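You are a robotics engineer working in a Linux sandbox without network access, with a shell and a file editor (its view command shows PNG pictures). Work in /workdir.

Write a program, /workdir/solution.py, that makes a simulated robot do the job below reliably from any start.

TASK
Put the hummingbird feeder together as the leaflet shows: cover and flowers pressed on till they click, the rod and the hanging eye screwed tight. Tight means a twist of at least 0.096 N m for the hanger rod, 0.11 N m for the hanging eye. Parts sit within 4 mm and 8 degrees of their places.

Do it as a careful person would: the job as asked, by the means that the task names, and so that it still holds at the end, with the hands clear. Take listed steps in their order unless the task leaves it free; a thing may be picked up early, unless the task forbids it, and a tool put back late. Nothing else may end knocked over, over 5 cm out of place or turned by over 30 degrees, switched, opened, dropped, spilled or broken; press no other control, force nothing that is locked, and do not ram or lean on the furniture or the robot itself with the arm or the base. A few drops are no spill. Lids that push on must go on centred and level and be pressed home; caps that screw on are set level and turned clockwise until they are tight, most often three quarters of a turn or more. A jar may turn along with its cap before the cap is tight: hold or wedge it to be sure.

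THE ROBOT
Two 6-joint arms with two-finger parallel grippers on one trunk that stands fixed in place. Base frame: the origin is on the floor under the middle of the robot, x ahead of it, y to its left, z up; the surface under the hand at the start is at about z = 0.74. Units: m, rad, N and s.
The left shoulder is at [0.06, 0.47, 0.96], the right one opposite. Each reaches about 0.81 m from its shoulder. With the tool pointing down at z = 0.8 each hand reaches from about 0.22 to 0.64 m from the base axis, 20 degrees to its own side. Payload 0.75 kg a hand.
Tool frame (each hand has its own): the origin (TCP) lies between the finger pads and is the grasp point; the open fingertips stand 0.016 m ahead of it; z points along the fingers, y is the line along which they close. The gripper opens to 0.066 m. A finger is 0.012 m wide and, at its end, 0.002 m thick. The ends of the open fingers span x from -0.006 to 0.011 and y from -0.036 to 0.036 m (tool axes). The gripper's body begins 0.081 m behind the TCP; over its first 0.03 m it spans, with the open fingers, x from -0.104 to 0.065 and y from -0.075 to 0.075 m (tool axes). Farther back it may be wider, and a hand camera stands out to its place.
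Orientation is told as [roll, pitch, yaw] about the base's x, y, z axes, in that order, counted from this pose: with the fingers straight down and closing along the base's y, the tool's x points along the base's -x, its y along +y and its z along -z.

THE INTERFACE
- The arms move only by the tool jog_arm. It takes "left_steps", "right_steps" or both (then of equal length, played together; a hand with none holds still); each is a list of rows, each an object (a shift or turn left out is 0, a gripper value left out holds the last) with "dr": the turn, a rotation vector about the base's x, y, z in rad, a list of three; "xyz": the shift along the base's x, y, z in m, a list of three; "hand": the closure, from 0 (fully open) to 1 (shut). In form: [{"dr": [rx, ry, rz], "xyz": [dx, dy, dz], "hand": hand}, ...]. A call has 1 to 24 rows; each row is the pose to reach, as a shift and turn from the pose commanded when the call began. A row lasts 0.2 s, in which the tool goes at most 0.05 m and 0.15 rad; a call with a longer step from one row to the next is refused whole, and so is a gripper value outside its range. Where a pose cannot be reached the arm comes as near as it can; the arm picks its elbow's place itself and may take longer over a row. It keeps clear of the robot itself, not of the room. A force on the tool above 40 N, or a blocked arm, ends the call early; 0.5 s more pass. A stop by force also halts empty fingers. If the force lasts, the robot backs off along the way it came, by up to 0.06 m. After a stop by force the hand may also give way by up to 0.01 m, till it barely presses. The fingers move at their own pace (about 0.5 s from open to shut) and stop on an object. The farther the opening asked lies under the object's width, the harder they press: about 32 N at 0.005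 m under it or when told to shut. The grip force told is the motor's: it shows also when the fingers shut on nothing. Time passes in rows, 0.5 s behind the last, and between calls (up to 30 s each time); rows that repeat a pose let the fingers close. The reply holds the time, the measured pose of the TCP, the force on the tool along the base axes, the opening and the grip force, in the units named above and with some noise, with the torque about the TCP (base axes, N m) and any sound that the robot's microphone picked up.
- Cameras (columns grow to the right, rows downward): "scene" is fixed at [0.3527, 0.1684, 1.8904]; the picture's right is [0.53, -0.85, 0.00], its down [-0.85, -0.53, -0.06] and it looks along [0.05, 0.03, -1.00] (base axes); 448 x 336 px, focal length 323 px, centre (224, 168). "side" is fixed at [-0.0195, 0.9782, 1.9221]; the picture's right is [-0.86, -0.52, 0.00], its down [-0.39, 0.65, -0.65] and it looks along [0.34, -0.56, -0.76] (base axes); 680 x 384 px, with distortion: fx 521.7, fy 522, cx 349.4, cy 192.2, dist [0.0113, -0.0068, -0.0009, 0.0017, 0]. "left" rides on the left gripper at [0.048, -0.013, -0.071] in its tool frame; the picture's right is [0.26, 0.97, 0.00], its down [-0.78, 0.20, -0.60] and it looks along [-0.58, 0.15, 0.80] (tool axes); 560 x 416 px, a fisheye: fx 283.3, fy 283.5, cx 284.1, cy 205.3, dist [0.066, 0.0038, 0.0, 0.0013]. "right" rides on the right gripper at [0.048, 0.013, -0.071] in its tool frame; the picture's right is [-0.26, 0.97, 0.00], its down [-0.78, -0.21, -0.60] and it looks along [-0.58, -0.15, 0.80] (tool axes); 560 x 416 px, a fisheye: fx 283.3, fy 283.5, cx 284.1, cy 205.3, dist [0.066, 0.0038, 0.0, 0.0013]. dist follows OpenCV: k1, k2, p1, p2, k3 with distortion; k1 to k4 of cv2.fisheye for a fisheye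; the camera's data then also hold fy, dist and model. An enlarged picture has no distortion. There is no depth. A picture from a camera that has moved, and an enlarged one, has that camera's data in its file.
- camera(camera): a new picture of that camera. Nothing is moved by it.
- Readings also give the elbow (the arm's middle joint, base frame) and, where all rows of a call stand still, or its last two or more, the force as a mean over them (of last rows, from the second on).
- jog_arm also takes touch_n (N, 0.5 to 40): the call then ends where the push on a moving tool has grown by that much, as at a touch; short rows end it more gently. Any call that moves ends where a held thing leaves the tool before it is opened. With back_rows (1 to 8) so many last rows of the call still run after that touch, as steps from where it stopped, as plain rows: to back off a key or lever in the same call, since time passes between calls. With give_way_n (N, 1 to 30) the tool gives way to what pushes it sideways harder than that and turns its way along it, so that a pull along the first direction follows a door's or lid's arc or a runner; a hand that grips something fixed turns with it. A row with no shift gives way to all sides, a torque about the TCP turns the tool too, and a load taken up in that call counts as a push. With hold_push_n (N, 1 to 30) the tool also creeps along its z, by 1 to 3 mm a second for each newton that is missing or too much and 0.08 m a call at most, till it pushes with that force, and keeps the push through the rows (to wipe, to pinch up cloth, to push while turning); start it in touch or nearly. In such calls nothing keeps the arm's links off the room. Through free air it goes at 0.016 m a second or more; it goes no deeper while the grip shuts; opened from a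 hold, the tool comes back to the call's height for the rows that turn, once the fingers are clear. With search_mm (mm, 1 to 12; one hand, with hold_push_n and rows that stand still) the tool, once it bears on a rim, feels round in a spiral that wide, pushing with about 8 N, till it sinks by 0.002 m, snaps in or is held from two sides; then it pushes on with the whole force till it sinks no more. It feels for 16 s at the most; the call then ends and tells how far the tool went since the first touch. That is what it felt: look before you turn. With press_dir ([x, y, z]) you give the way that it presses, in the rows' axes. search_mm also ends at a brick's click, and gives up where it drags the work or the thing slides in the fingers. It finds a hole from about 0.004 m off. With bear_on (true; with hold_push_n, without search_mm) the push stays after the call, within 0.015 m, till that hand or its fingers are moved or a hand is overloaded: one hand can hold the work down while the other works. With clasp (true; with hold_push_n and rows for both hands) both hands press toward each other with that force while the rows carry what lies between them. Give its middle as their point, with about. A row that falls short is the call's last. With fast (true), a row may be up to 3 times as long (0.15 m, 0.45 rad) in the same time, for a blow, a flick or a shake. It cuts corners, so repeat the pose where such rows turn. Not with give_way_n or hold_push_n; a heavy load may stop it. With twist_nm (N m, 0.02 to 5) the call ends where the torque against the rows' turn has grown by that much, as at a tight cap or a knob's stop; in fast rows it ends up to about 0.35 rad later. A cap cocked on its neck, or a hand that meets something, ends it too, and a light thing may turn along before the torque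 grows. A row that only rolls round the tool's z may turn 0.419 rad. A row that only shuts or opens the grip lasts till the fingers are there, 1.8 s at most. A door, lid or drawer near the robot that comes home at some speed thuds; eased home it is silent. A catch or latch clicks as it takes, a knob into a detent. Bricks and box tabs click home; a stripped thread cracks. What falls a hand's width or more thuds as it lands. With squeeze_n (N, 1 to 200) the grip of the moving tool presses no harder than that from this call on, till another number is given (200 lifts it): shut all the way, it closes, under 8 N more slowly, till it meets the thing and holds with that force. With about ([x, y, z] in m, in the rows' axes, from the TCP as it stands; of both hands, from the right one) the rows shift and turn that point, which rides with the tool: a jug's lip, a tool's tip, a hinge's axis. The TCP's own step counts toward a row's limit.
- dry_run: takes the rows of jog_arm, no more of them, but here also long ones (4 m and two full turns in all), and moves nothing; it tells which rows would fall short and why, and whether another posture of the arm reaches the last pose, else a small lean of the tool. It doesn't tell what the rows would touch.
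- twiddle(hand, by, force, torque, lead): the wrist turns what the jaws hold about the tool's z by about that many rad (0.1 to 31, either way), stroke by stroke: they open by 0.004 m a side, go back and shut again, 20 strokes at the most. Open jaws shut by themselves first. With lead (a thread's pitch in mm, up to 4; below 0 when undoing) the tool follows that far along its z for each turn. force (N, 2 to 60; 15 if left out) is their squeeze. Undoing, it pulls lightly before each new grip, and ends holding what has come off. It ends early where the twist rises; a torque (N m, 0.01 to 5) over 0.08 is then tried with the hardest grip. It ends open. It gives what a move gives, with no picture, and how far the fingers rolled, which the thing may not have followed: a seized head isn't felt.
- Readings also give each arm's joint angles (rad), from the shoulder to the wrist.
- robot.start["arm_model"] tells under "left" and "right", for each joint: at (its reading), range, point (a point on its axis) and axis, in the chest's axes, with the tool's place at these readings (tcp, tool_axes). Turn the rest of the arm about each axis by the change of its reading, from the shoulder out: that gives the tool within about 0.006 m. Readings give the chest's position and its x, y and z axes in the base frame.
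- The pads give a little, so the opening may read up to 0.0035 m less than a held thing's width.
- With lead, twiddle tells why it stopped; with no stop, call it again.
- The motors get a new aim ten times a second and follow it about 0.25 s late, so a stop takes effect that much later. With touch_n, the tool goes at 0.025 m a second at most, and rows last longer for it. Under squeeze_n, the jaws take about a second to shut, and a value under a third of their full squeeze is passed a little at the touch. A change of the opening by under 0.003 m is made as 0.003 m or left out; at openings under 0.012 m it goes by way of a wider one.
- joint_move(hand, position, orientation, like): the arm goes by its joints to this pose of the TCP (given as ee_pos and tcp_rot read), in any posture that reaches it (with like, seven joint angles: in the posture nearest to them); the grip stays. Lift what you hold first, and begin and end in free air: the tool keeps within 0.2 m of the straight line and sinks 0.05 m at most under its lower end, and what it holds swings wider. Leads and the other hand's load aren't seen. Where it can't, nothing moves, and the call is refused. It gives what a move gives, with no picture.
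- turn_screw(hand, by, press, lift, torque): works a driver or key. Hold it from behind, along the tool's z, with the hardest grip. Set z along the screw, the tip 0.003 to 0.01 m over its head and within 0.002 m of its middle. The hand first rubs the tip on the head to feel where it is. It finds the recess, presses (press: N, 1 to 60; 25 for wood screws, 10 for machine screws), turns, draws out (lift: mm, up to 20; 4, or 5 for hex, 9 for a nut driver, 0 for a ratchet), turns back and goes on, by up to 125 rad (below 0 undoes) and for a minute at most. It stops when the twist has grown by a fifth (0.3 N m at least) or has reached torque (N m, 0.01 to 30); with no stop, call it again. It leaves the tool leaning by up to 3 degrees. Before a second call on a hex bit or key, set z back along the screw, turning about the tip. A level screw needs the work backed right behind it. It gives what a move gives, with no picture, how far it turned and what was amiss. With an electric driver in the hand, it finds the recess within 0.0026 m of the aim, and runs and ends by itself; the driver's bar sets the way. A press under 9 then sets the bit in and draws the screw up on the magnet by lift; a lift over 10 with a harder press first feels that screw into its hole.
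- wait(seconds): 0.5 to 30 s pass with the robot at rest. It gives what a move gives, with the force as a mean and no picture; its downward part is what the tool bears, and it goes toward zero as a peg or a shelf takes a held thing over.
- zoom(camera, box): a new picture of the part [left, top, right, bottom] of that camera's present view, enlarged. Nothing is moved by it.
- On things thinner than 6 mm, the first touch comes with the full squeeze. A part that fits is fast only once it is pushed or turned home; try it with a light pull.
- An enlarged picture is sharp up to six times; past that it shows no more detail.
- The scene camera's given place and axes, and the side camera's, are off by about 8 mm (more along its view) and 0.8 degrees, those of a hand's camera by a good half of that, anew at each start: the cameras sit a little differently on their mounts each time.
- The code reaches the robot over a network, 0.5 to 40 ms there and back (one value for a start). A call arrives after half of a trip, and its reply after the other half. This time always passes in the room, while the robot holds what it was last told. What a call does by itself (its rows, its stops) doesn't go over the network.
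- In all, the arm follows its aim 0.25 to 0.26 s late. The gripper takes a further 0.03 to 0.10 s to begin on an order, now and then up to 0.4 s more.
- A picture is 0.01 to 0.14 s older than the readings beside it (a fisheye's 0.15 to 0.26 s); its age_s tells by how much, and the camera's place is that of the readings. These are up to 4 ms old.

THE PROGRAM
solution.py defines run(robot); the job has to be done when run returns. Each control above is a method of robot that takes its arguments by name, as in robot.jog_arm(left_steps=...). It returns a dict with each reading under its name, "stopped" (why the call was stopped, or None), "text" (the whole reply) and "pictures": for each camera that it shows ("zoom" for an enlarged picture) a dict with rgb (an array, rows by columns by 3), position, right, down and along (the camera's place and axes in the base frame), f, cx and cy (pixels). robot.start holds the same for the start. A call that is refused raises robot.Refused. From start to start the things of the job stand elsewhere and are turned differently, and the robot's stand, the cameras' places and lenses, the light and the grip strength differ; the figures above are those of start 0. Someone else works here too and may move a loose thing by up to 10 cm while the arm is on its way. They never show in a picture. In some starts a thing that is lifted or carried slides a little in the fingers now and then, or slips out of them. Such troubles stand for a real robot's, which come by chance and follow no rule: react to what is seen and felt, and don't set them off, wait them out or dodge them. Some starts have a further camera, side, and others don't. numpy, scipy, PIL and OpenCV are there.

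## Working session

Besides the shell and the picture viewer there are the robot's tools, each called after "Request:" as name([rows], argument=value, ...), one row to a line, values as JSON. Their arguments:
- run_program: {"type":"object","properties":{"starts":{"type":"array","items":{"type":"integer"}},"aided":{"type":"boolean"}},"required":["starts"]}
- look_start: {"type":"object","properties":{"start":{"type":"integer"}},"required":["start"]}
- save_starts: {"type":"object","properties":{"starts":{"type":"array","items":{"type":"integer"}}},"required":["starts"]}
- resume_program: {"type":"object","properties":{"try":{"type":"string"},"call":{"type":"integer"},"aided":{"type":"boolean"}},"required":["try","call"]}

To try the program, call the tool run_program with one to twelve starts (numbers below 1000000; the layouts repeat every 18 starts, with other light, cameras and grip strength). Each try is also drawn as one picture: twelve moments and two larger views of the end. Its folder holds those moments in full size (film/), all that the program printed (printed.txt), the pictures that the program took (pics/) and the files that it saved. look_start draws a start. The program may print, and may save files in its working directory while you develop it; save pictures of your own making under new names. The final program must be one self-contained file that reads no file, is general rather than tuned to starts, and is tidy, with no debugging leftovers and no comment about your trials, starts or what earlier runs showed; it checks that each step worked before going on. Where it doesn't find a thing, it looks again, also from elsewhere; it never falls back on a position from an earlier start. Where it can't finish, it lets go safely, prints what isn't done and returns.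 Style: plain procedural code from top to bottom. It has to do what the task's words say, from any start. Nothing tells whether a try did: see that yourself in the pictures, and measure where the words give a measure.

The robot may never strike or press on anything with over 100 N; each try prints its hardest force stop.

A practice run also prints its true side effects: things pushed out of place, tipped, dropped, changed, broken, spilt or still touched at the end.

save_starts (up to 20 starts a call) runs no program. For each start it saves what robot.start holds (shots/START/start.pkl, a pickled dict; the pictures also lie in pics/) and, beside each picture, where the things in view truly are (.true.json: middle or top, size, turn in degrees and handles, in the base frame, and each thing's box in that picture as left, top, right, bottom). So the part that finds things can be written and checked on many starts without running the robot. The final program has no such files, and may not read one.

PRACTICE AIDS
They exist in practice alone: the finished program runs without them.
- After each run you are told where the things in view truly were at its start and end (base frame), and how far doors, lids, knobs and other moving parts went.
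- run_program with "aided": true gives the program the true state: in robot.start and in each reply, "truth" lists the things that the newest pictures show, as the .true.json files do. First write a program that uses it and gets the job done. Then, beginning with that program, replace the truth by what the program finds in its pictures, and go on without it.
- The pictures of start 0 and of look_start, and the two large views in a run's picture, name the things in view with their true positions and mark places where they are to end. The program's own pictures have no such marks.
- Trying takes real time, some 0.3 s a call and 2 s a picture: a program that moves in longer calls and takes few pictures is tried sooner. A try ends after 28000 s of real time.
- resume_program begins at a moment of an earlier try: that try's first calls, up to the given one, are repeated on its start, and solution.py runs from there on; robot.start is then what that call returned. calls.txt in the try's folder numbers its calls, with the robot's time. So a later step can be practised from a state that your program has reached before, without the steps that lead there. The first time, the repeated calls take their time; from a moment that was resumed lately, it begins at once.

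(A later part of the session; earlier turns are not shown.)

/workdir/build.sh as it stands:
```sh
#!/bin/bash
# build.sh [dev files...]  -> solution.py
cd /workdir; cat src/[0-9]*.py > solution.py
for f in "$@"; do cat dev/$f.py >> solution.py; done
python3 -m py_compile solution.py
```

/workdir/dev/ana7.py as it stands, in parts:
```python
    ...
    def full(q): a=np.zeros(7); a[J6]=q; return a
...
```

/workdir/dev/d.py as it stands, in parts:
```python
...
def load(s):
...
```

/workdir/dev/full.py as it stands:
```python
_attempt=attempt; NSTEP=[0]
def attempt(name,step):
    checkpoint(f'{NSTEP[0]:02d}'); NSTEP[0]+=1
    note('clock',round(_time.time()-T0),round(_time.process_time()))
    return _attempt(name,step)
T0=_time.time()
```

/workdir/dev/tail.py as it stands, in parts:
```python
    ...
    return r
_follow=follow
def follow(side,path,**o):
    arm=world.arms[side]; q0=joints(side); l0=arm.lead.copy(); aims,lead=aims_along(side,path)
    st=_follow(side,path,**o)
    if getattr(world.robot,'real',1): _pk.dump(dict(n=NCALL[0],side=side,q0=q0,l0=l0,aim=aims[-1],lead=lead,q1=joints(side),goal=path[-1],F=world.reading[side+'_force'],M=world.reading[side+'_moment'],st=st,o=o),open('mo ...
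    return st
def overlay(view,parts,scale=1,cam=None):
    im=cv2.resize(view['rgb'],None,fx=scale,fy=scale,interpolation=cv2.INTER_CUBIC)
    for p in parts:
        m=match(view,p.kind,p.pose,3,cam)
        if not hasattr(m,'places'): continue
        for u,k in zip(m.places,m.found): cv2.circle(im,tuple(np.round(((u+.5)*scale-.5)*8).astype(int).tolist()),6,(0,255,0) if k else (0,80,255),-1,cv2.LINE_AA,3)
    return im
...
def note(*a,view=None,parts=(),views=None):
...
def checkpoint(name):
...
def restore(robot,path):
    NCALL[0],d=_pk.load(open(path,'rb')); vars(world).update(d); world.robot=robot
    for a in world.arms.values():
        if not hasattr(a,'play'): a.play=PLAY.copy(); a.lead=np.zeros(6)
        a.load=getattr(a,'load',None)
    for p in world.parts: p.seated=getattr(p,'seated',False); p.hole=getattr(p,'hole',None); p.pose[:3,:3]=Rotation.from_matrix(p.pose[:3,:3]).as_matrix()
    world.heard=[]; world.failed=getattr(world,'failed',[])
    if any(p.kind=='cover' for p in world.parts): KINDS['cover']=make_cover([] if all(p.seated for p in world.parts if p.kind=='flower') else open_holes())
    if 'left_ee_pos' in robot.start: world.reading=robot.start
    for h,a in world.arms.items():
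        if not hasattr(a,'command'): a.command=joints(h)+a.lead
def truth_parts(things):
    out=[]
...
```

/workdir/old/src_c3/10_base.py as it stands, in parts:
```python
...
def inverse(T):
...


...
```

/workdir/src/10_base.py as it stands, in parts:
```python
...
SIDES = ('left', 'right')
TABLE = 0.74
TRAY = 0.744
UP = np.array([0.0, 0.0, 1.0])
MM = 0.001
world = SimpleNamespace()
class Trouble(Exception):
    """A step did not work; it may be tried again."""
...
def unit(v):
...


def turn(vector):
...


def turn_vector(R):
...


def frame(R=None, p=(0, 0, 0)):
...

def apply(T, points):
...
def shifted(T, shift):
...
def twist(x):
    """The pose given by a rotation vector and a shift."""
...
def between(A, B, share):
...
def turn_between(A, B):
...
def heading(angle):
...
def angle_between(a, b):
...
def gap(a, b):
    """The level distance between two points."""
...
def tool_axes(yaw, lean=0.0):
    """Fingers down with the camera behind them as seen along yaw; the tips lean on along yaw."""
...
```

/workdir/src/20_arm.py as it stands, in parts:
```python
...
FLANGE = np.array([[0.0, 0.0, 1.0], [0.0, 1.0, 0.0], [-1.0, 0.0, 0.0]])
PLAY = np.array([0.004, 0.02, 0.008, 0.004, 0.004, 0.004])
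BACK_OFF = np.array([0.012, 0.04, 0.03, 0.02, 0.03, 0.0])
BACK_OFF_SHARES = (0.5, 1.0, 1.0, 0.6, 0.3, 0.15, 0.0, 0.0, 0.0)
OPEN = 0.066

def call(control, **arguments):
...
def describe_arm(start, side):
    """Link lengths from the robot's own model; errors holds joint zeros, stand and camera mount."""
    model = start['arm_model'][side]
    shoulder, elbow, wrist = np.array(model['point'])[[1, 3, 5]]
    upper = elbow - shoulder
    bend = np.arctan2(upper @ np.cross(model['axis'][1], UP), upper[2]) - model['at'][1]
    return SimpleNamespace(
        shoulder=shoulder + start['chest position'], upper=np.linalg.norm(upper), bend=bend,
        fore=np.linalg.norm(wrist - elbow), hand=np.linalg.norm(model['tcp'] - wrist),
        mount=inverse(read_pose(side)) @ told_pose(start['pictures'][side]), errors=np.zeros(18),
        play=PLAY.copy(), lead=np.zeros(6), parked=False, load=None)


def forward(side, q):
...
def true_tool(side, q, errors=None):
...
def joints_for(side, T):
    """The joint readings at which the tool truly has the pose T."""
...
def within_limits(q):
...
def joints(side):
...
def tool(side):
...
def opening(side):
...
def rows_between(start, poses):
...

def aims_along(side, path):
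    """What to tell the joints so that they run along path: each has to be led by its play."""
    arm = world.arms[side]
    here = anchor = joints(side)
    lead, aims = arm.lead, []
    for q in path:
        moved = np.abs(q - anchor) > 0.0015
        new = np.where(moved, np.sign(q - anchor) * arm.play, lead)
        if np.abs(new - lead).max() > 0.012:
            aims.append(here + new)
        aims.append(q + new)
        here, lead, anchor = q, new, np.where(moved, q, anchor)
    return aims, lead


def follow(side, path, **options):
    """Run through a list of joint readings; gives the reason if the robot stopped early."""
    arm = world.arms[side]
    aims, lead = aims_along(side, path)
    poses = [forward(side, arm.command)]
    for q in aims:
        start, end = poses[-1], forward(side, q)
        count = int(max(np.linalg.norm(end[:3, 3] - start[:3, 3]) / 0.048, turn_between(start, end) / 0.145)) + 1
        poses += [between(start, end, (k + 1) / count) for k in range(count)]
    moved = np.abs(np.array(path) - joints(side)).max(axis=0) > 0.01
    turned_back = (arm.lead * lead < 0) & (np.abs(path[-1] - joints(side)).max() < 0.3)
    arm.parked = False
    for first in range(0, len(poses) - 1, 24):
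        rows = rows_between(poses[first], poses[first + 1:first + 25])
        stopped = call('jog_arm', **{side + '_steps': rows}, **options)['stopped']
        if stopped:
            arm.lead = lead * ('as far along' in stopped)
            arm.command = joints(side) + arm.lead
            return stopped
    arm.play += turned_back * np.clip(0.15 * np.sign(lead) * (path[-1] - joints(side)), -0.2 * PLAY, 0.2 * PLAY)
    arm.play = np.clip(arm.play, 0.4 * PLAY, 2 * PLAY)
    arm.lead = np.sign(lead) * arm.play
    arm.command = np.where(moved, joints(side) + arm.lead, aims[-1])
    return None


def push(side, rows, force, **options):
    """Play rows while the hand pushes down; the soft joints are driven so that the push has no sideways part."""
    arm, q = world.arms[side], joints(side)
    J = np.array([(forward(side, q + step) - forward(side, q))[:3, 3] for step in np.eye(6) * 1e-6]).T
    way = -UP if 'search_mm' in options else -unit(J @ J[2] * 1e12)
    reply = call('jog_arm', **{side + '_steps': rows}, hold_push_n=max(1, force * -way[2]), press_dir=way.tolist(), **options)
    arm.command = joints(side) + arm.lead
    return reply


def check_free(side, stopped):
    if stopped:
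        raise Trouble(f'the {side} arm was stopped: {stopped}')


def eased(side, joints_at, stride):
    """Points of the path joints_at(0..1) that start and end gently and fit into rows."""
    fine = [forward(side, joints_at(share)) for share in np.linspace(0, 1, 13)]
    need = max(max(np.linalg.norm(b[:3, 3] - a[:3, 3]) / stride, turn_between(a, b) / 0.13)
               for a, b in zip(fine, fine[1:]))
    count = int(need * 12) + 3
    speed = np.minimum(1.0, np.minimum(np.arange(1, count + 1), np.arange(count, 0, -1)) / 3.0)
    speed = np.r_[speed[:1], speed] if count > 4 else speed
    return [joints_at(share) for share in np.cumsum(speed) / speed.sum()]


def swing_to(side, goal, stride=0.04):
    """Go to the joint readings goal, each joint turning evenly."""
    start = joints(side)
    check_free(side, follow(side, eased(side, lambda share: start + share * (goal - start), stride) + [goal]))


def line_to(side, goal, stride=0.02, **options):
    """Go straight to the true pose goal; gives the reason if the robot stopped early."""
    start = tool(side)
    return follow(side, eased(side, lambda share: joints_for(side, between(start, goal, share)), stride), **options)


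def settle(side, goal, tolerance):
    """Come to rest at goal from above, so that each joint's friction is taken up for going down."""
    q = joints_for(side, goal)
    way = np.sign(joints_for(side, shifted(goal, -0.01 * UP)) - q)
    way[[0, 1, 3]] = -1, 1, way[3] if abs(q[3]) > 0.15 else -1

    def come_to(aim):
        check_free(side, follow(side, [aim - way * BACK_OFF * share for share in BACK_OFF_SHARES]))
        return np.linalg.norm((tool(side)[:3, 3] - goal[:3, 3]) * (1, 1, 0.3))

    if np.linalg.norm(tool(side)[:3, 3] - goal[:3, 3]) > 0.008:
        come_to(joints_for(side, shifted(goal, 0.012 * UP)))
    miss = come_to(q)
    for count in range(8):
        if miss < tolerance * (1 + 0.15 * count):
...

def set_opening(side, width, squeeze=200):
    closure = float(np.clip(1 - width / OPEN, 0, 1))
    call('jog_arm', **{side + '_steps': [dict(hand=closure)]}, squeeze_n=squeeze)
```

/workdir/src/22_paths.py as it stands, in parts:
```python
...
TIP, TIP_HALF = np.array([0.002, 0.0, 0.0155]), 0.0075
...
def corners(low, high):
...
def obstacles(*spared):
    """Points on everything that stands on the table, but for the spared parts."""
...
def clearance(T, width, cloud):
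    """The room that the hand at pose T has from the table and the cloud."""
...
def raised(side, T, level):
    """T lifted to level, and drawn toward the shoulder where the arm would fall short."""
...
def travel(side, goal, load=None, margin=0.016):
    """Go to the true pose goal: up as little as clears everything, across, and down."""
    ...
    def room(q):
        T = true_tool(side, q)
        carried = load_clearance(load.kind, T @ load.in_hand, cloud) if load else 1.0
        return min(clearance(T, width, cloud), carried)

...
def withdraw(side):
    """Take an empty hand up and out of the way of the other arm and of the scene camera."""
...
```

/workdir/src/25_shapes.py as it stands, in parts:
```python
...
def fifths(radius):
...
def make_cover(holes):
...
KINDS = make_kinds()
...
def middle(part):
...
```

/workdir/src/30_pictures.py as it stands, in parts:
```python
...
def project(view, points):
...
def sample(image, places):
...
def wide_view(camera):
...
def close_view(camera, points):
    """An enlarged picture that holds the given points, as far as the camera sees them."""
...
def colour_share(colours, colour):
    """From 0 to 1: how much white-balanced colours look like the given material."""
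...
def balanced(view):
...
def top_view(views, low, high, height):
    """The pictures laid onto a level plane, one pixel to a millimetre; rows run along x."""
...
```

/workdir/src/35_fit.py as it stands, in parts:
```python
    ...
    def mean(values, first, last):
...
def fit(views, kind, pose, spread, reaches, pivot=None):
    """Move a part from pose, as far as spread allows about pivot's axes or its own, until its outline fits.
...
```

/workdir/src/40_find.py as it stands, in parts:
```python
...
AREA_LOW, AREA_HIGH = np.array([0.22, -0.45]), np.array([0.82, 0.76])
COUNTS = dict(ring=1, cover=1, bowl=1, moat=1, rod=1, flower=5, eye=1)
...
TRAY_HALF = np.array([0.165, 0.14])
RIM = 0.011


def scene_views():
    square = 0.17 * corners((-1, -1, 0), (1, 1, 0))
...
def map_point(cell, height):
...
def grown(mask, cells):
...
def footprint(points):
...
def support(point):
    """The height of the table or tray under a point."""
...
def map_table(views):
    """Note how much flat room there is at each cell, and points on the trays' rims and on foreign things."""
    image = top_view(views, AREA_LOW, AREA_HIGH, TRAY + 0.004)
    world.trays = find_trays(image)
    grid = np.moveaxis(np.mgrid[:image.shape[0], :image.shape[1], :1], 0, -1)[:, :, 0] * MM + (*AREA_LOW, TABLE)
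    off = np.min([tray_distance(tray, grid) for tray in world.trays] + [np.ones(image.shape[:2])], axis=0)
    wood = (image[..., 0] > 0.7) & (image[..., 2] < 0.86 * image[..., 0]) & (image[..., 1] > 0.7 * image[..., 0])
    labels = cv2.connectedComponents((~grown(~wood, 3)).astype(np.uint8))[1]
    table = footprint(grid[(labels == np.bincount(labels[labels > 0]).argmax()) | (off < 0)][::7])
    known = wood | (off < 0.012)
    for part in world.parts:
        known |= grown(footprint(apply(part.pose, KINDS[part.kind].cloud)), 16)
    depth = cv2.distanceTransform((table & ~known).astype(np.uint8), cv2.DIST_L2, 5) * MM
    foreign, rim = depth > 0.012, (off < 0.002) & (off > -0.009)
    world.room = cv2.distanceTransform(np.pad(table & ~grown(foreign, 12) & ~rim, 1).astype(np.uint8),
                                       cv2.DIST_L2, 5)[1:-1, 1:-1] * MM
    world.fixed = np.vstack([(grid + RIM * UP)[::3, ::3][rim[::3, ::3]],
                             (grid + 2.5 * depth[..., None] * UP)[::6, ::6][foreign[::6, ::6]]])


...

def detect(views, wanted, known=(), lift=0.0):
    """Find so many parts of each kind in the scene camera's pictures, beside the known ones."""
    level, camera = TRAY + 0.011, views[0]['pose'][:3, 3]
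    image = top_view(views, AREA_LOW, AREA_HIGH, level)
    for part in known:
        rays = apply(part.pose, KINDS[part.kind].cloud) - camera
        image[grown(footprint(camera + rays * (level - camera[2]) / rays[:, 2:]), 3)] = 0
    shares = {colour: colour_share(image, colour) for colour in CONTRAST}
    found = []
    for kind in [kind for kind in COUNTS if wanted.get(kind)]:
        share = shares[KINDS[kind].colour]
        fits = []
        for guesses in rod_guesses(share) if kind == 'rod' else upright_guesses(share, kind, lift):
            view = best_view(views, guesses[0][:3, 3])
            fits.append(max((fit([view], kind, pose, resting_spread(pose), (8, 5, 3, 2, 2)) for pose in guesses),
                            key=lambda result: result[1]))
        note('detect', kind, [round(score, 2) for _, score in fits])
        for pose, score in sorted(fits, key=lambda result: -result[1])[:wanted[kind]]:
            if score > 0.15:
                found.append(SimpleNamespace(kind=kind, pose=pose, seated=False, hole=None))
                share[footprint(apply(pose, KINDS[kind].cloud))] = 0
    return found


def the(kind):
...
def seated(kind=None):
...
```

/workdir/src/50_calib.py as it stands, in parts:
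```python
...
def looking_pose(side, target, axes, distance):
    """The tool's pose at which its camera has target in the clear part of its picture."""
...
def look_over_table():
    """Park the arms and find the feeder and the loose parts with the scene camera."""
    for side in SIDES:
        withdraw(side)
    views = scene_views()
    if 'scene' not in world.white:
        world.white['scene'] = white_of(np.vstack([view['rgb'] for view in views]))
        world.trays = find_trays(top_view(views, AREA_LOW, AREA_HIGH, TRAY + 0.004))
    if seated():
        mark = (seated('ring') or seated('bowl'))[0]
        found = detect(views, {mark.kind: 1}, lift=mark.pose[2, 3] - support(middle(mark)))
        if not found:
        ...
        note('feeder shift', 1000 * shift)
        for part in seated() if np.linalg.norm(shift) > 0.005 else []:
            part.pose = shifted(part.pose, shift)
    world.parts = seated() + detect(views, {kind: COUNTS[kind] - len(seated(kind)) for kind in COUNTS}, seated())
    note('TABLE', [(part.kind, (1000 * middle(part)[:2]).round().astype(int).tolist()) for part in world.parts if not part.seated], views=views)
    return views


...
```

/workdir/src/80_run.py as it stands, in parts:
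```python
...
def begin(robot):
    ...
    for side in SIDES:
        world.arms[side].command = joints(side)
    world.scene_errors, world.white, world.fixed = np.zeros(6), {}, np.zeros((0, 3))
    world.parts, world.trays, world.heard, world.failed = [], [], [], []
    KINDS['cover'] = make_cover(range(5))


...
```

View /workdir/pics/m.png

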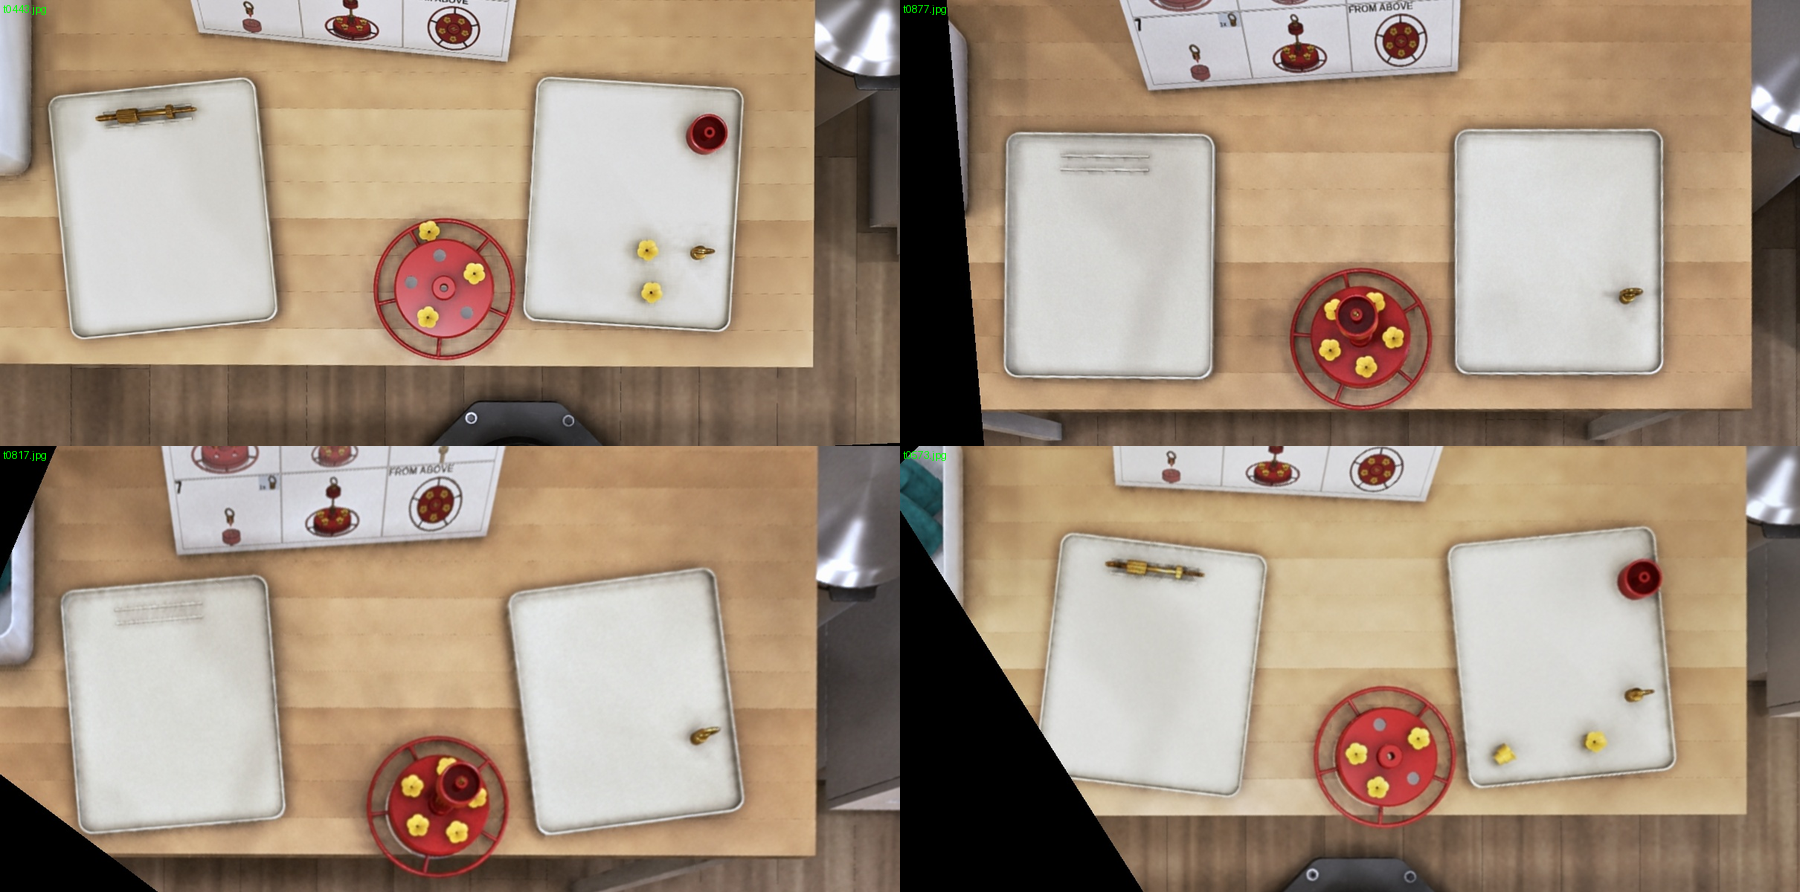

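```bash
cd /workdir
python3 - <<'E'
import re
p='src/20_arm.py'; s=open(p).read()
a=s.index('PLAY = np.array'); b=s.index('OPEN = 0.066')
s=s[:a]+'''# how far each joint's command has to lie from it, against friction and weight, to raise or to lower its reading
LEADS = np.array([[3, -5, -3, 3, 5, 3], [-3, -50, -11, -4, -5, -4]]) * 0.001
'''+s[b:]
s=s.replace("play=PLAY.copy(), lead=np.zeros(6), parked=False, load=None)","leads=LEADS.copy(), command=None, sure=False, parked=False, load=None)")
a=s.index('def aims_along'); b=s.index('def push(')
s=s[:a]+'''def guess_command(side, lead):
    """After a stop or a push, the pose that the robot holds as its command is only roughly known."""
    arm = world.arms[side]
    arm.command, arm.sure = joints(side) + lead, False


def command_anew(side):
    """In free air, replace a guessed command by a known one that leaves the arm where it is."""
    arm = world.arms[side]
    if not arm.sure:
        q = joints(side) + arm.leads.mean(axis=0)
        T = forward(side, q)
        call('joint_move', hand=side, position=T[:3, 3].tolist(), like=list(world.reading[side + '_joint angles']),
             orientation=Rotation.from_matrix(T[:3, :3] @ tool_axes(0.0).T).as_euler('xyz').tolist())
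        arm.command, arm.sure = q, True


def aims_along(side, path):
    """What to tell the joints so that they run along path, and how far each last runs one way."""
    arm = world.arms[side]
    here = anchor = joints(side)
    lead, runs, aims = arm.command - here, np.zeros(6), []
    for q in path:
        step = np.where(np.abs(q - anchor) > 0.0015, q - anchor, 0)
        new = np.select([step > 0, step < 0], arm.leads, lead)
        if np.abs(new - lead).max() > 0.012:
            aims.append(here + new)
        aims.append(q + new)
        here, lead, anchor, runs = q, new, anchor + step, step + runs * (runs * step >= 0)
    return aims, runs


def follow(side, path):
    """Run through a list of joint readings, and learn from where the joints come to rest."""
    arm = world.arms[side]
    aims, runs = aims_along(side, path)
    poses = [forward(side, arm.command)]
    for q in aims:
        start, end = poses[-1], forward(side, q)
        count = int(max(np.linalg.norm(end[:3, 3] - start[:3, 3]) / 0.048, turn_between(start, end) / 0.145)) + 1
        poses += [between(start, end, (k + 1) / count) for k in range(count)]
    arm.parked = False
    for first in range(0, len(poses) - 1, 24):
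        rows = rows_between(poses[first], poses[first + 1:first + 25])
        stopped = call('jog_arm', **{side + '_steps': rows})['stopped']
        if stopped:
            guess_command(side, 0)
            raise Trouble(f'the {side} arm was stopped: {stopped}')
    arm.command, short = aims[-1], path[-1] - joints(side)
    if arm.sure and world.reading[side + '_force'][2] < 5:
        arm.leads += np.array([runs > 0.004, runs < -0.004]) * np.clip(0.2 * short, -0.002, 0.002)
    arm.sure &= bool(np.abs(short).max() < 0.05)


'''+s[b:]
s=s.replace("    arm.command = joints(side) + arm.lead\n    return reply","    guess_command(side, arm.leads.mean(axis=0) * (1, 0, 1, 1, 1, 1))\n    return reply")
a=s.index('def check_free'); b=s.index('def eased')
s=s[:a]+s[b:]
a=s.index('def swing_to'); b=s.index('def set_opening')
s=s[:a]+'''def swing_to(side, goal, stride=0.04):
    """Go to the joint readings goal, each joint turning evenly."""
    command_anew(side)
    start = joints(side)
    follow(side, eased(side, lambda share: start + share * (goal - start), stride) + [goal])


def line_to(side, goal, stride=0.02):
    """Go straight to the true pose goal."""
    start = tool(side)
    follow(side, eased(side, lambda share: joints_for(side, between(start, goal, share)), stride))


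def settle(side, goal, tolerance):
    """Come to rest at goal, which is in free air; the height matters less than the place."""
    command_anew(side)
    for count in range(8):
        miss = np.linalg.norm((tool(side) - goal)[:3, 3] * (1, 1, 0.3))
        if miss < tolerance * (1 + 0.2 * count) and turn_between(tool(side), goal) < 0.02:
            return
        line_to(side, goal, 0.01)
    if miss > 0.004:
        raise Trouble(f'the {side} hand does not come to rest where it should')


'''+s[b:]
open(p,'w').write(s)
p='src/22_paths.py'; s=open(p).read()
s=re.sub(r'check_free\(side, (line_to\(.*\))\)',r'\1',s); open(p,'w').write(s)
p='src/80_run.py'; s=open(p).read()
s=s.replace("        world.arms[side].command = joints(side)\n","        guess_command(side, 0)\n"); open(p,'w').write(s)
p='dev/tail.py'; s=open(p).read()
a=s.index('_follow=follow'); b=s.index('def overlay')
s=s[:a]+'''_follow=follow
def follow(side,path):
    arm=world.arms[side]; q0=joints(side); c0=arm.command.copy(); sure=arm.sure; aims,runs=aims_along(side,path)
    _follow(side,path)
    if getattr(world.robot,'real',1): _pk.dump(dict(n=NCALL[0],t=world.reading['t'],side=side,q0=q0,c0=c0,aim=aims[-1],runs=runs,sure=sure,leads=arm.leads.copy(),q1=joints(side),goal=path[-1],F=world.reading[side+'_force'],M=world.reading[side+'_moment']),open('moves.pkl','ab'))
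'''+s[b:]
s=s.replace("        if not hasattr(a,'play'): a.play=PLAY.copy(); a.lead=np.zeros(6)\n","        if not hasattr(a,'leads'): a.leads=LEADS.copy(); a.sure=False\n")
s=s.replace("""    for h,a in world.arms.items():
        if not hasattr(a,'command'): a.command=joints(h)+a.lead
""","")
open(p,'w').write(s)
E
cat > dev/e2.py <<'E'
def run(robot):
    begin(robot)
    rng=np.random.default_rng(1); out=[]
    for side,other,poses in (('right','left',[frame(tool_axes(1.0,0.6),(.42,.08,.86)),frame(tool_axes(0.6,0),(.45,-.15,.84)),frame(tool_axes(2.6,0.2),(.40,-.05,.84))]),('left','right',[frame(tool_axes(-0.5,0),(.42,.12,.87)),frame(tool_axes(-0.9,0.5),(.42,-.08,.85))])):
        withdraw(other)
        for k in range(4):
            for n,T in enumerate(poses):
                travel(side,shifted(T,0.06*UP)); line_to(side,shifted(T,0.012*UP),.025)
                R=turn(UP*joints(side)[0]); e=[1000*(tool(side)-shifted(T,0.012*UP))[:3,3]@R]
                G=shifted(T,np.r_[rng.normal(size=2)*.002,0]); t0=world.reading['t']
                for i in range(4):
                    line_to(side,G,.01); e.append(1000*(tool(side)-G)[:3,3]@R)
                dt=world.reading['t']-t0
                for d in (.009,.018):
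                    line_to(side,shifted(G,-d*UP),.004); e.append(1000*(tool(side)-shifted(G,-d*UP))[:3,3]@R)
                out.append((side,n,dt,np.array(e)))
        print(side,1000*world.arms[side].leads)
        _pk.dump(out,open('e2.pkl','wb'))
E
./build.sh tail e2; grep -n "check_free\|\.lead\b" src/*.py | wc -l
```

```text
5
```

Request:
run_program(starts=[2], aided=true)

```text
start 2: the program ran to its end; ended at 289 s after 168 calls; force stops 0; side effects: none; picture: runs/043_start2/film.png
truly, at the start (base frame, m): nectar bowl middle [0.563, 0.173, 0.757], turned 16.0 degrees; perch ring middle [0.437, 0.47, 0.751], turned -91.0 degrees; ant moat middle [0.572, -0.296, 0.752], turned -68.0 degrees; feeder cover middle [0.537, -0.099, 0.757], turned 88.0 degrees; feeding flower middle [0.364, -0.03, 0.754], turned -90.0 degrees; feeding flower middle [0.364, -0.092, 0.754], turned -90.0 degrees; feeding flower middle [0.364, -0.154, 0.754], turned -90.0 degrees; feeding flower middle [0.638, 0.03, 0.75], turned -70.0 degrees; feeding flower middle [0.487, 0.038, 0.75], turned 134.0 degrees; hanger rod middle [0.606, 0.488, 0.753], turned 179.0 degrees; hanging eye middle [0.422, -0.217, 0.765], turned -90.0 degrees; cream parts tray middle [0.482, -0.125, 0.747], turned -90.0 degrees
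truly, at the end (base frame, m): nectar bowl middle [0.563, 0.173, 0.757], turned 16.0 degrees; perch ring middle [0.437, 0.47, 0.751], turned -91.0 degrees; ant moat middle [0.572, -0.296, 0.752], turned -68.0 degrees; feeder cover middle [0.537, -0.099, 0.757], turned 88.0 degrees; feeding flower middle [0.364, -0.03, 0.754], turned -90.0 degrees; feeding flower middle [0.364, -0.092, 0.754], turned -90.0 degrees; feeding flower middle [0.364, -0.154, 0.754], turned -90.0 degrees; feeding flower middle [0.638, 0.03, 0.75], turned -70.0 degrees; feeding flower middle [0.487, 0.038, 0.75], turned 134.0 degrees; hanger rod middle [0.606, 0.488, 0.753], turned 179.0 degrees; hanging eye middle [0.422, -0.217, 0.765], turned -90.0 degrees; cream parts tray middle [0.482, -0.125, 0.747], turned -90.0 degrees; brown parts tray middle [0.647, -0.199, 0.537], turned -90.0 degrees
right [[  3.24  -5.74  -0.89   4.19   3.29   4.2 ]
 [ -3.64 -51.12 -12.96  -2.48  -1.59  -2.18]]
left [[  2.8   -6.12  -0.19  -0.62   5.05   4.09]
 [ -1.53 -47.35 -15.78  -2.95  -3.96  -1.18]]
```

```bash
cd /workdir && cat > dev/a2.py <<'E'
import pickle,numpy as np,sys,glob
np.set_printoptions(precision=1,suppress=True,linewidth=200,floatmode='fixed')
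D=pickle.load(open(glob.glob(f'runs/{sys.argv[1]}*/e2.pkl')[0],'rb'))
for side,n,dt,e in sorted(D,key=lambda d:d[:2]): print(side[0],n,'%.1f'%dt,' '.join('[%4.1f %4.1f %4.1f]'%tuple(x) for x in e))
E=np.array([d[3] for d in D]); print('mean',E.mean(0).T,'\nrms',np.sqrt((E**2).mean(0)).T)
E
python3 dev/a2.py 043
```

```text
l 0 4.8 [ 0.8 -1.8  1.9] [ 0.7 -1.1  0.1] [-0.0  0.6 -0.3] [-0.9  0.6 -0.8] [ 0.0 -0.0  0.0] [-0.2  1.1  0.8] [-0.7  0.7 -0.5]
l 0 4.9 [ 1.0  0.5 -0.8] [ 0.7 -1.0  0.8] [-1.4 -0.4 -1.3] [-0.1  0.8  0.4] [ 0.1  0.6 -2.3] [ 0.3 -0.3  0.6] [ 0.8  0.3 -0.6]
l 0 4.7 [ 0.6  0.1  1.7] [ 2.3 -0.5  1.7] [-0.1 -0.6  0.2] [-1.7  0.6 -1.4] [ 1.7 -0.5 -0.2] [ 0.8  0.5 -0.1] [ 0.1  0.5 -1.5]
l 0 4.7 [-0.3  0.9  1.4] [ 1.2  0.4  2.0] [ 0.9  0.1  0.0] [ 0.4 -0.5 -0.3] [ 0.2 -0.3 -1.1] [ 0.1 -0.5 -0.8] [ 0.0 -0.5 -0.3]
l 1 4.9 [-1.7 -0.2 -1.2] [-0.5  1.1 -0.6] [-1.0  1.0 -3.9] [-1.0 -0.0 -3.8] [-1.4 -0.7 -2.8] [-0.7  0.4 -1.6] [-0.3  1.3 -1.7]
l 1 4.9 [-2.1 -1.2 -2.4] [-0.2  0.4 -0.7] [ 1.8  1.1 -1.4] [-0.4  0.5 -2.5] [-0.6  0.4 -2.0] [-0.9 -0.2 -1.8] [-0.9 -0.2 -2.7]
l 1 4.9 [ 0.4 -1.0  1.7] [ 0.2 -1.4 -0.3] [-1.3 -1.0 -3.3] [ 0.4  0.7  2.8] [ 1.4  0.4  4.0] [-0.5 -0.4  0.7] [ 0.7 -0.9  0.8]
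l 1 5.0 [-0.6 -0.3 -1.7] [-0.1 -0.3 -1.7] [-2.3  0.6 -5.4] [-1.2  0.7 -1.0] [-0.3  0.8  1.0] [-0.4 -0.3 -3.3] [-0.7  1.0 -1.5]
r 0 5.6 [ 1.6  1.4  1.0] [-1.7 -1.0 -2.9] [-2.7  0.2 -3.7] [-0.8 -0.7 -1.8] [-0.1 -1.2  0.4] [-0.1  1.0  0.6] [-0.2 -0.4  0.4]
r 0 4.9 [-0.2  0.6 -0.1] [-0.2  0.2  0.3] [-0.9  0.5 -1.5] [-1.8  0.6 -3.2] [ 1.3  0.9  1.0] [ 0.2  1.2 -1.3] [ 0.6  0.9  0.4]
r 0 5.0 [-1.9  1.0 -1.8] [-1.1  0.3 -1.8] [ 0.2  0.9 -1.6] [-1.4 -0.9 -2.1] [ 0.3  0.7  0.2] [-0.2  0.4 -1.2] [-1.6  0.4 -1.8]
r 0 4.9 [-0.7  0.7 -1.5] [-0.9  0.4 -1.3] [-1.5 -0.2 -3.1] [ 1.1 -0.4  1.6] [ 0.5  0.1  1.2] [-0.1  1.1 -1.0] [-0.7  0.4 -3.6]
r 1 5.1 [ 0.2  0.1  1.7] [-0.1  0.1  0.1] [ 0.8 -1.8 -1.2] [ 0.6 -1.0  1.4] [ 0.5  0.9  0.3] [ 0.7  0.1  1.4] [ 1.2  0.0  0.5]
r 1 4.9 [-1.3 -0.8  1.2] [ 0.4 -1.1  1.1] [ 0.8  1.3 -0.3] [ 0.8 -0.8 -1.5] [ 0.3 -0.6  0.7] [-0.7  2.3 -1.4] [ 0.1 -0.1  0.0]
r 1 4.9 [ 0.6 -1.3  2.3] [ 1.2 -0.1 -0.4] [-0.7  0.6 -0.2] [ 0.7  0.8  0.8] [ 0.8  0.7  1.4] [-0.1 -1.5 -0.5] [ 0.5  0.9 -0.9]
r 1 5.4 [ 0.7 -0.7  0.9] [ 0.3 -0.3  0.6] [ 0.3  0.2  1.1] [-0.7 -0.8 -1.7] [-0.6  0.2  1.2] [ 0.2  0.0  1.1] [-0.4  0.0  0.2]
r 2 5.0 [-0.5  2.6 -0.5] [ 0.4  0.6  0.1] [ 0.6  0.1 -0.7] [ 0.4 -0.9 -1.3] [ 0.3 -0.3  1.9] [ 0.1 -0.4 -0.1] [ 0.9 -0.2 -0.3]
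r 2 4.7 [ 0.0  0.7 -2.4] [-0.7  0.4 -0.2] [-0.7  0.6 -1.8] [ 0.9 -0.3  0.8] [ 0.5 -0.2  1.8] [ 0.4  0.2 -0.7] [-0.7  0.9 -1.3]
r 2 5.1 [ 1.5 -0.1 -0.3] [ 0.9 -0.3 -0.1] [ 1.0  0.2 -1.3] [-0.9 -0.1 -1.5] [ 0.8 -0.3  2.4] [-0.4 -1.1  0.3] [ 0.6 -0.3  1.3]
r 2 5.3 [-0.1  1.3 -1.5] [ 2.0 -1.1  0.1] [-0.3  0.4 -1.8] [ 1.2  0.9  2.8] [-1.8  0.5 -3.3] [ 0.2  0.5  1.8] [-0.5 -1.5  0.3]
mean [[-0.1  0.2 -0.3 -0.2  0.2 -0.1 -0.1]
 [ 0.1 -0.2  0.2 -0.0  0.1  0.2  0.2]
 [-0.0 -0.2 -1.6 -0.6  0.3 -0.3 -0.6]] 
rms [[1.0 1.0 1.2 1.0 0.9 0.4 0.7]
 [1.1 0.7 0.8 0.7 0.6 0.9 0.7]
 [1.5 1.2 2.2 1.9 1.8 1.3 1.4]]
```

```bash
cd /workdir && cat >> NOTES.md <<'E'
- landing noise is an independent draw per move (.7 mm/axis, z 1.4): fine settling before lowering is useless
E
cat > src/60_plan.py <<'E'

# ---------------------------------------------------------------- planning grips

STEEP = (-50, -45, -40, -30, -20, -10, 0, 10, 20, 30, 40, 45, 50, 55)
ASLANT = (-50, -45, -40, 40, 45, 50, 55)
# For each way that a part may rest: the height of the grip on it, how far the fingertips' lowest corner reaches past
# that, the width there (all in mm), and the tool's leans from the part's axis (degrees).
HOLDS = {('bowl', 'upright'): (26, 9, 17.4, STEEP[3:10]),
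         ('ring', 'upright'): (7.3, 4.5, 4.5, (0,)),
         ('cover', 'upright'): (21, 7, 32, STEEP),
         ('flower', 'upright'): (20, 8, 26.3, STEEP),
         ('flower', 'lying'): (20, 6.5, 26.3, ASLANT),
         ('flower', 'inverted'): (11, 6.5, 21.7, [180 - lean for lean in ASLANT]),
         ('rod', 'lying'): (46, 4.3, 18, (-90, -80, -70, -60, -55, -50, -45)),
         ('moat', 'upright'): (13, 8, 50, STEEP),
         ('moat', 'lying'): (13, 8, 50, ASLANT),
         ('moat', 'inverted'): (8, 8, 50, [180 - lean for lean in ASLANT]),
         ('eye', 'upright'): (11, 7, 17.6, STEEP),
         ('eye', 'lying'): (27.3, 4, 29.6, ASLANT)}
GRIP_YAWS = dict(eye=(90, 270), flower=range(18, 360, 36), ring=range(54, 360, 72))
GAPE = 0.014
HOVER = 0.045


def attitude(pose):
    return 'upright' if pose[2, 2] > 0.7 else 'inverted' if pose[2, 2] < -0.7 else 'lying'


def grip_leans(part):
    return np.radians(HOLDS.get((part.kind, attitude(part.pose)), [()])[-1])


def grip_at(part, yaw, lean):
    """The tool's pose in the part's axes, and the part's width there."""
    height, past, width = np.array(HOLDS[part.kind, attitude(part.pose)][:3]) * MM
    R = tool_axes(yaw, lean)
    slender = part.kind in ('rod', 'eye') and attitude(part.pose) == 'lying'
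    down = (np.sign(lean) * heading(yaw) if slender else np.sign(R[2, 2]) * UP) @ R
    aside = np.tanh(10 * down[0]) * max(0, 0.0065 - past / (abs(down[0]) + down[2]))
    ahead = (past - (TIP_HALF - abs(aside)) * abs(down[0])) / down[2]
    point = height * UP + (0.092 * heading(yaw - np.pi / 2) if part.kind == 'ring' else 0)
    centred = part.kind == 'eye' and not slender
    return SimpleNamespace(pose=frame(R, point + R @ (0 if centred else -TIP[0] - aside, 0, ahead - TIP[2])), width=width,
                           cost=0.0)


def pinch_at(part, yaw, lean):
    """A grip across the middle of a part however it lies, best along or across its axis."""
    R = part.pose[:3, :3].T @ tool_axes(yaw, lean)
    shape = KINDS[part.kind]
    across = shape.cloud @ R[:, 1]
    point = shape.height / 2 * UP
    point = point + R[:, 1] * ((across.max() + across.min()) / 2 - point @ R[:, 1])
    return SimpleNamespace(pose=frame(R, point + R @ (-TIP[0], 0, 0.004 - TIP[2])), width=np.ptp(across),
                           cost=abs(np.sin(2 * np.arccos(R[2, 1]))))


def grips(part, lean):
    """The grips with this lean from the part's axis; with no lean, pinches from above."""
    if lean is None:
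        pinches = [pinch_at(part, yaw, lean) for yaw in np.radians(np.arange(0, 360, 10)) for lean in (-0.3, 0, 0.3, 0.6)]
        return [pinch for pinch in pinches if pinch.width + GAPE < OPEN]
    if attitude(part.pose) == 'lying':
        yaws = np.arctan2(part.pose[2, 1], part.pose[2, 0]) + np.radians(np.r_[-20:21:5, 160:201:5])
    else:
        yaws = np.radians(GRIP_YAWS.get(part.kind, range(0, 360, 15)))
    return [grip_at(part, yaw, lean) for yaw in yaws]


def posture_cost(side, T, width, cloud, wrist=0.0):
    """How awkward it is to come down to the pose T and close the fingers there to width; inf where it cannot be done."""
    cost, lean = 0.0, angle_between(T[:3, 2], -UP)
    for height in (0, HOVER):
        q = joints_for(side, shifted(T, height * UP))
        if lean > 1.1 or not within_limits(q):
            return np.inf
        cost = max(cost, 0.3 * abs(q[3]) + 1.5 * max(0, 0.9 - q[2]) + 1.5 * max(0, 0.7 - q[4]))
    room = min(clearance(shifted(T, height * UP), min(width + gape, OPEN), cloud)
               for height, gape in ((0, 0), (0, GAPE), (0.015, GAPE), (0.03, GAPE)))
    cost += sum(gap(T[:3, 3], failed[:3, 3]) < 0.02 and turn_between(T, failed) < 0.5 for failed in world.failed)
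    cost += 0.06 * abs(q[5] - wrist) + 0.7 * lean ** 2 + 0.15 * lean
    return cost + 40 * max(0, 0.01 - room) if room > 0.0015 else np.inf


def cheapest(choices):
    return min(choices, key=lambda choice: choice[0], default=(np.inf, None))


def best_pick(side, part, lean, cloud):
    return cheapest((posture_cost(side, part.pose @ grip.pose, grip.width, cloud) + grip.cost, grip)
                    for grip in grips(part, lean))


def best_drop(side, kind, grip, seat, cloud, wrist):
    """The cost, and the part's pose, for setting it on a seat, turned there as suits the arm."""
    if attitude(seat) == 'lying' and kind != 'eye':
        spin = np.arctan2(seat[2, 1], seat[2, 0]) - np.arctan2(-grip.pose[1, 2], -grip.pose[0, 2])
        seat = seat @ frame(turn(UP * spin))
    centre = frame(None, apply(seat, (0, 0, KINDS[kind].height / 2)))
    poses = [centre @ frame(turn(UP * yaw)) @ inverse(centre) @ seat for yaw in np.radians(np.arange(0, 360, 12))]
    return cheapest((posture_cost(side, pose @ grip.pose, grip.width - 0.002, cloud, wrist), pose) for pose in poses)


def plan_move(part, seats, leans):
    """The cheapest way to take the part to one of the seats, or None."""
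    cloud, best = obstacles(part), SimpleNamespace(cost=np.inf)
    picks = [(*best_pick(side, part, lean, cloud), side, lean) for side in SIDES for lean in leans]
    for cost, grip, side, lean in sorted(picks, key=lambda pick: pick[0]):
        for key, seat in seats.items():
            if cost < best.cost:
                more, place = best_drop(side, part.kind, grip, seat, cloud, joints_for(side, part.pose @ grip.pose)[5])
                if cost + more < best.cost:
                    best = SimpleNamespace(cost=cost + more, side=side, lean=lean, key=key, place=place)
    return best if np.isfinite(best.cost) else None


def plan_home(part, seats):
    """The plan for taking a part straight to the feeder; the eye has to be held from right above to be turned."""
    return plan_move(part, seats, [lean for lean in grip_leans(part) if lean == 0 or part.kind != 'eye'])


# ---------------------------------------------------------------- choosing places

def free_spots(part, room, apart):
    """Level places with so much room from rims and edges, and so far apart from the other parts."""
    spots = AREA_LOW + np.argwhere(world.room[::10, ::10] > room) * 10 * MM
    for other in world.parts:
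        if other is not part:
            axis = apply(other.pose, np.linspace(0, KINDS[other.kind].height, 8)[:, None] * UP)
            distance = np.linalg.norm(spots[:, None] - axis[:, :2], axis=2).min(axis=1)
            spots = spots[distance > KINDS[other.kind].radius + apart]
    return spots


def shoulder_gap(side, spots):
    return np.linalg.norm(spots[..., :2] - world.arms[side].shoulder[:2], axis=-1)


def nearer_side(point):
    return min(SIDES, key=lambda side: shoulder_gap(side, point))


def resting_at(kind, spot, R):
    """The pose, with the axes R, in which a part rests with its middle over the spot."""
    shape = KINDS[kind]
    height = support(np.r_[spot, 0]) - (shape.cloud @ R[2]).min()
    return frame(R, (*(spot - R[:2, 2] * shape.height / 2), height))


def righted(part):
    """The axes that a tipped part is given next: an inverted one is first laid on its side."""
    tilt = 90 if part.kind == 'rod' else 0 if attitude(part.pose) != 'inverted' else 80 if part.kind == 'flower' else 90
    return turn([0, np.radians(tilt), 0])


def site_cost(spots):
    """The left arm has to stand upright over the feeder; the right one should reach it as well as may be."""
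    return shoulder_gap('right', spots) + 10 * np.maximum(0, np.abs(shoulder_gap('left', spots) - 0.45) - 0.06)


def handy_spots(part, side):
    """Free places for a part, within easy reach of this arm and of the left one; no two are close together."""
    radius = max(KINDS[part.kind].radius, KINDS[part.kind].height / 2)
    spots = free_spots(part, radius + 0.015, radius + 0.035)
    chosen = []
    for spot in spots[np.argsort(np.maximum(*[np.abs(shoulder_gap(arm, spots) - 0.4) for arm in ('left', side)]))]:
        if len(chosen) < 16 and all(gap(spot, other) > 0.03 for other in chosen):
            chosen.append(spot)
    return chosen


def plan_relay(part, seats):
    """The plan for first putting a part down elsewhere, righted if that can be done, or None."""
    start, plans = part.pose, []
    for axes, leans in ((righted(part), grip_leans(part)), (start[:3, :3], [None] * part.astray)):
        for count, spot in enumerate(handy_spots(part, nearer_side(middle(part)))):
            plan = plan_move(part, {0: resting_at(part.kind, spot, axes)}, leans)
            if plan:
                part.pose = plan.place
                onward = plan_home(part, seats)
                part.pose = start
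                plans.append((plan.cost + (onward.cost if onward else 5), plan))
            if count >= 3 and cheapest(plans)[0] < 5:
                break
        if plans:
            break
    return cheapest(plans)[1]
E
cat > src/63_look.py <<'E'


# ---------------------------------------------------------------- looking at parts from near by

def box_of(part, margin):
    cloud = KINDS[part.kind].cloud
    return apply(part.pose, corners(cloud.min(axis=0) - margin, cloud.max(axis=0) + margin))


def reaches(view, part, off):
    """Ever shorter search lengths for a part that may lie so far off."""
    reach = off * view['f'] / np.linalg.norm(middle(part) - view['pose'][:3, 3])
    return [r for r in (40, 28, 20, 14, 10, 7, 5) if r < reach] + [5, 3, 3, 2, 2]


def locate(view, part, spread, off, pivot, turns=()):
    """Fit a part that may lie so far off; where it fits badly, try it also turned about the pivot."""
    best = part.pose, -1.0
    for spin in [(0, 0, 0), *turns]:
        if best[1] < 0.55:
            start = pivot @ frame(turn(spin)) @ inverse(pivot) @ part.pose
            fits = [fit([view], part.kind, start, spread, reaches(view, part, far), pivot) for far in (0.4 * off, off)]
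            best = max(best, *fits, key=lambda result: result[1])
    note('locate', part.kind, round(best[1], 2), 1000 * (best[0] - part.pose)[:3, 3], np.degrees(turn_vector(best[0][:3, :3] @ part.pose[:3, :3].T)), view=view, parts=[(part.kind, best[0])])
    return best


def look_at(side, part):
    """See exactly where a loose part rests."""
    tilt, height = (0.1, 0.001) if part.astray else (0.003, 2e-5)
    turns = [(0, 0, -0.4), (0, 0, 0.4)] * (part.kind == 'flower' and not part.astray)
    pose, score = locate(close_view(side, box_of(part, 0.008)), part, (tilt, tilt, 0.3, 0.01, 0.01, height), 0.005,
                         frame(None, middle(part)), turns)
    if score < (0.15 if part.astray else 0.25):
        world.doubts.append(middle(part))
        raise Trouble(f'the {part.kind} is not as it was')
    part.pose = pose


def look_in_hand(side, part, *more):
    """See how the part sits in the fingers; gives the picture, which also holds the points in more."""
    part.pose = tool(side) @ inverse(part.grip.pose)
    if part.kind == 'ring':
        view, spread = wide_view(side), (0.05, 0.05, 0.1, 0.002, 0.0005, 0.002)
        turns = [(0, 0, -0.1), (0, 0, 0.1), (0.1, 0, 0), (-0.1, 0, 0), (0.2, 0, 0), (-0.2, 0, 0)]
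    else:
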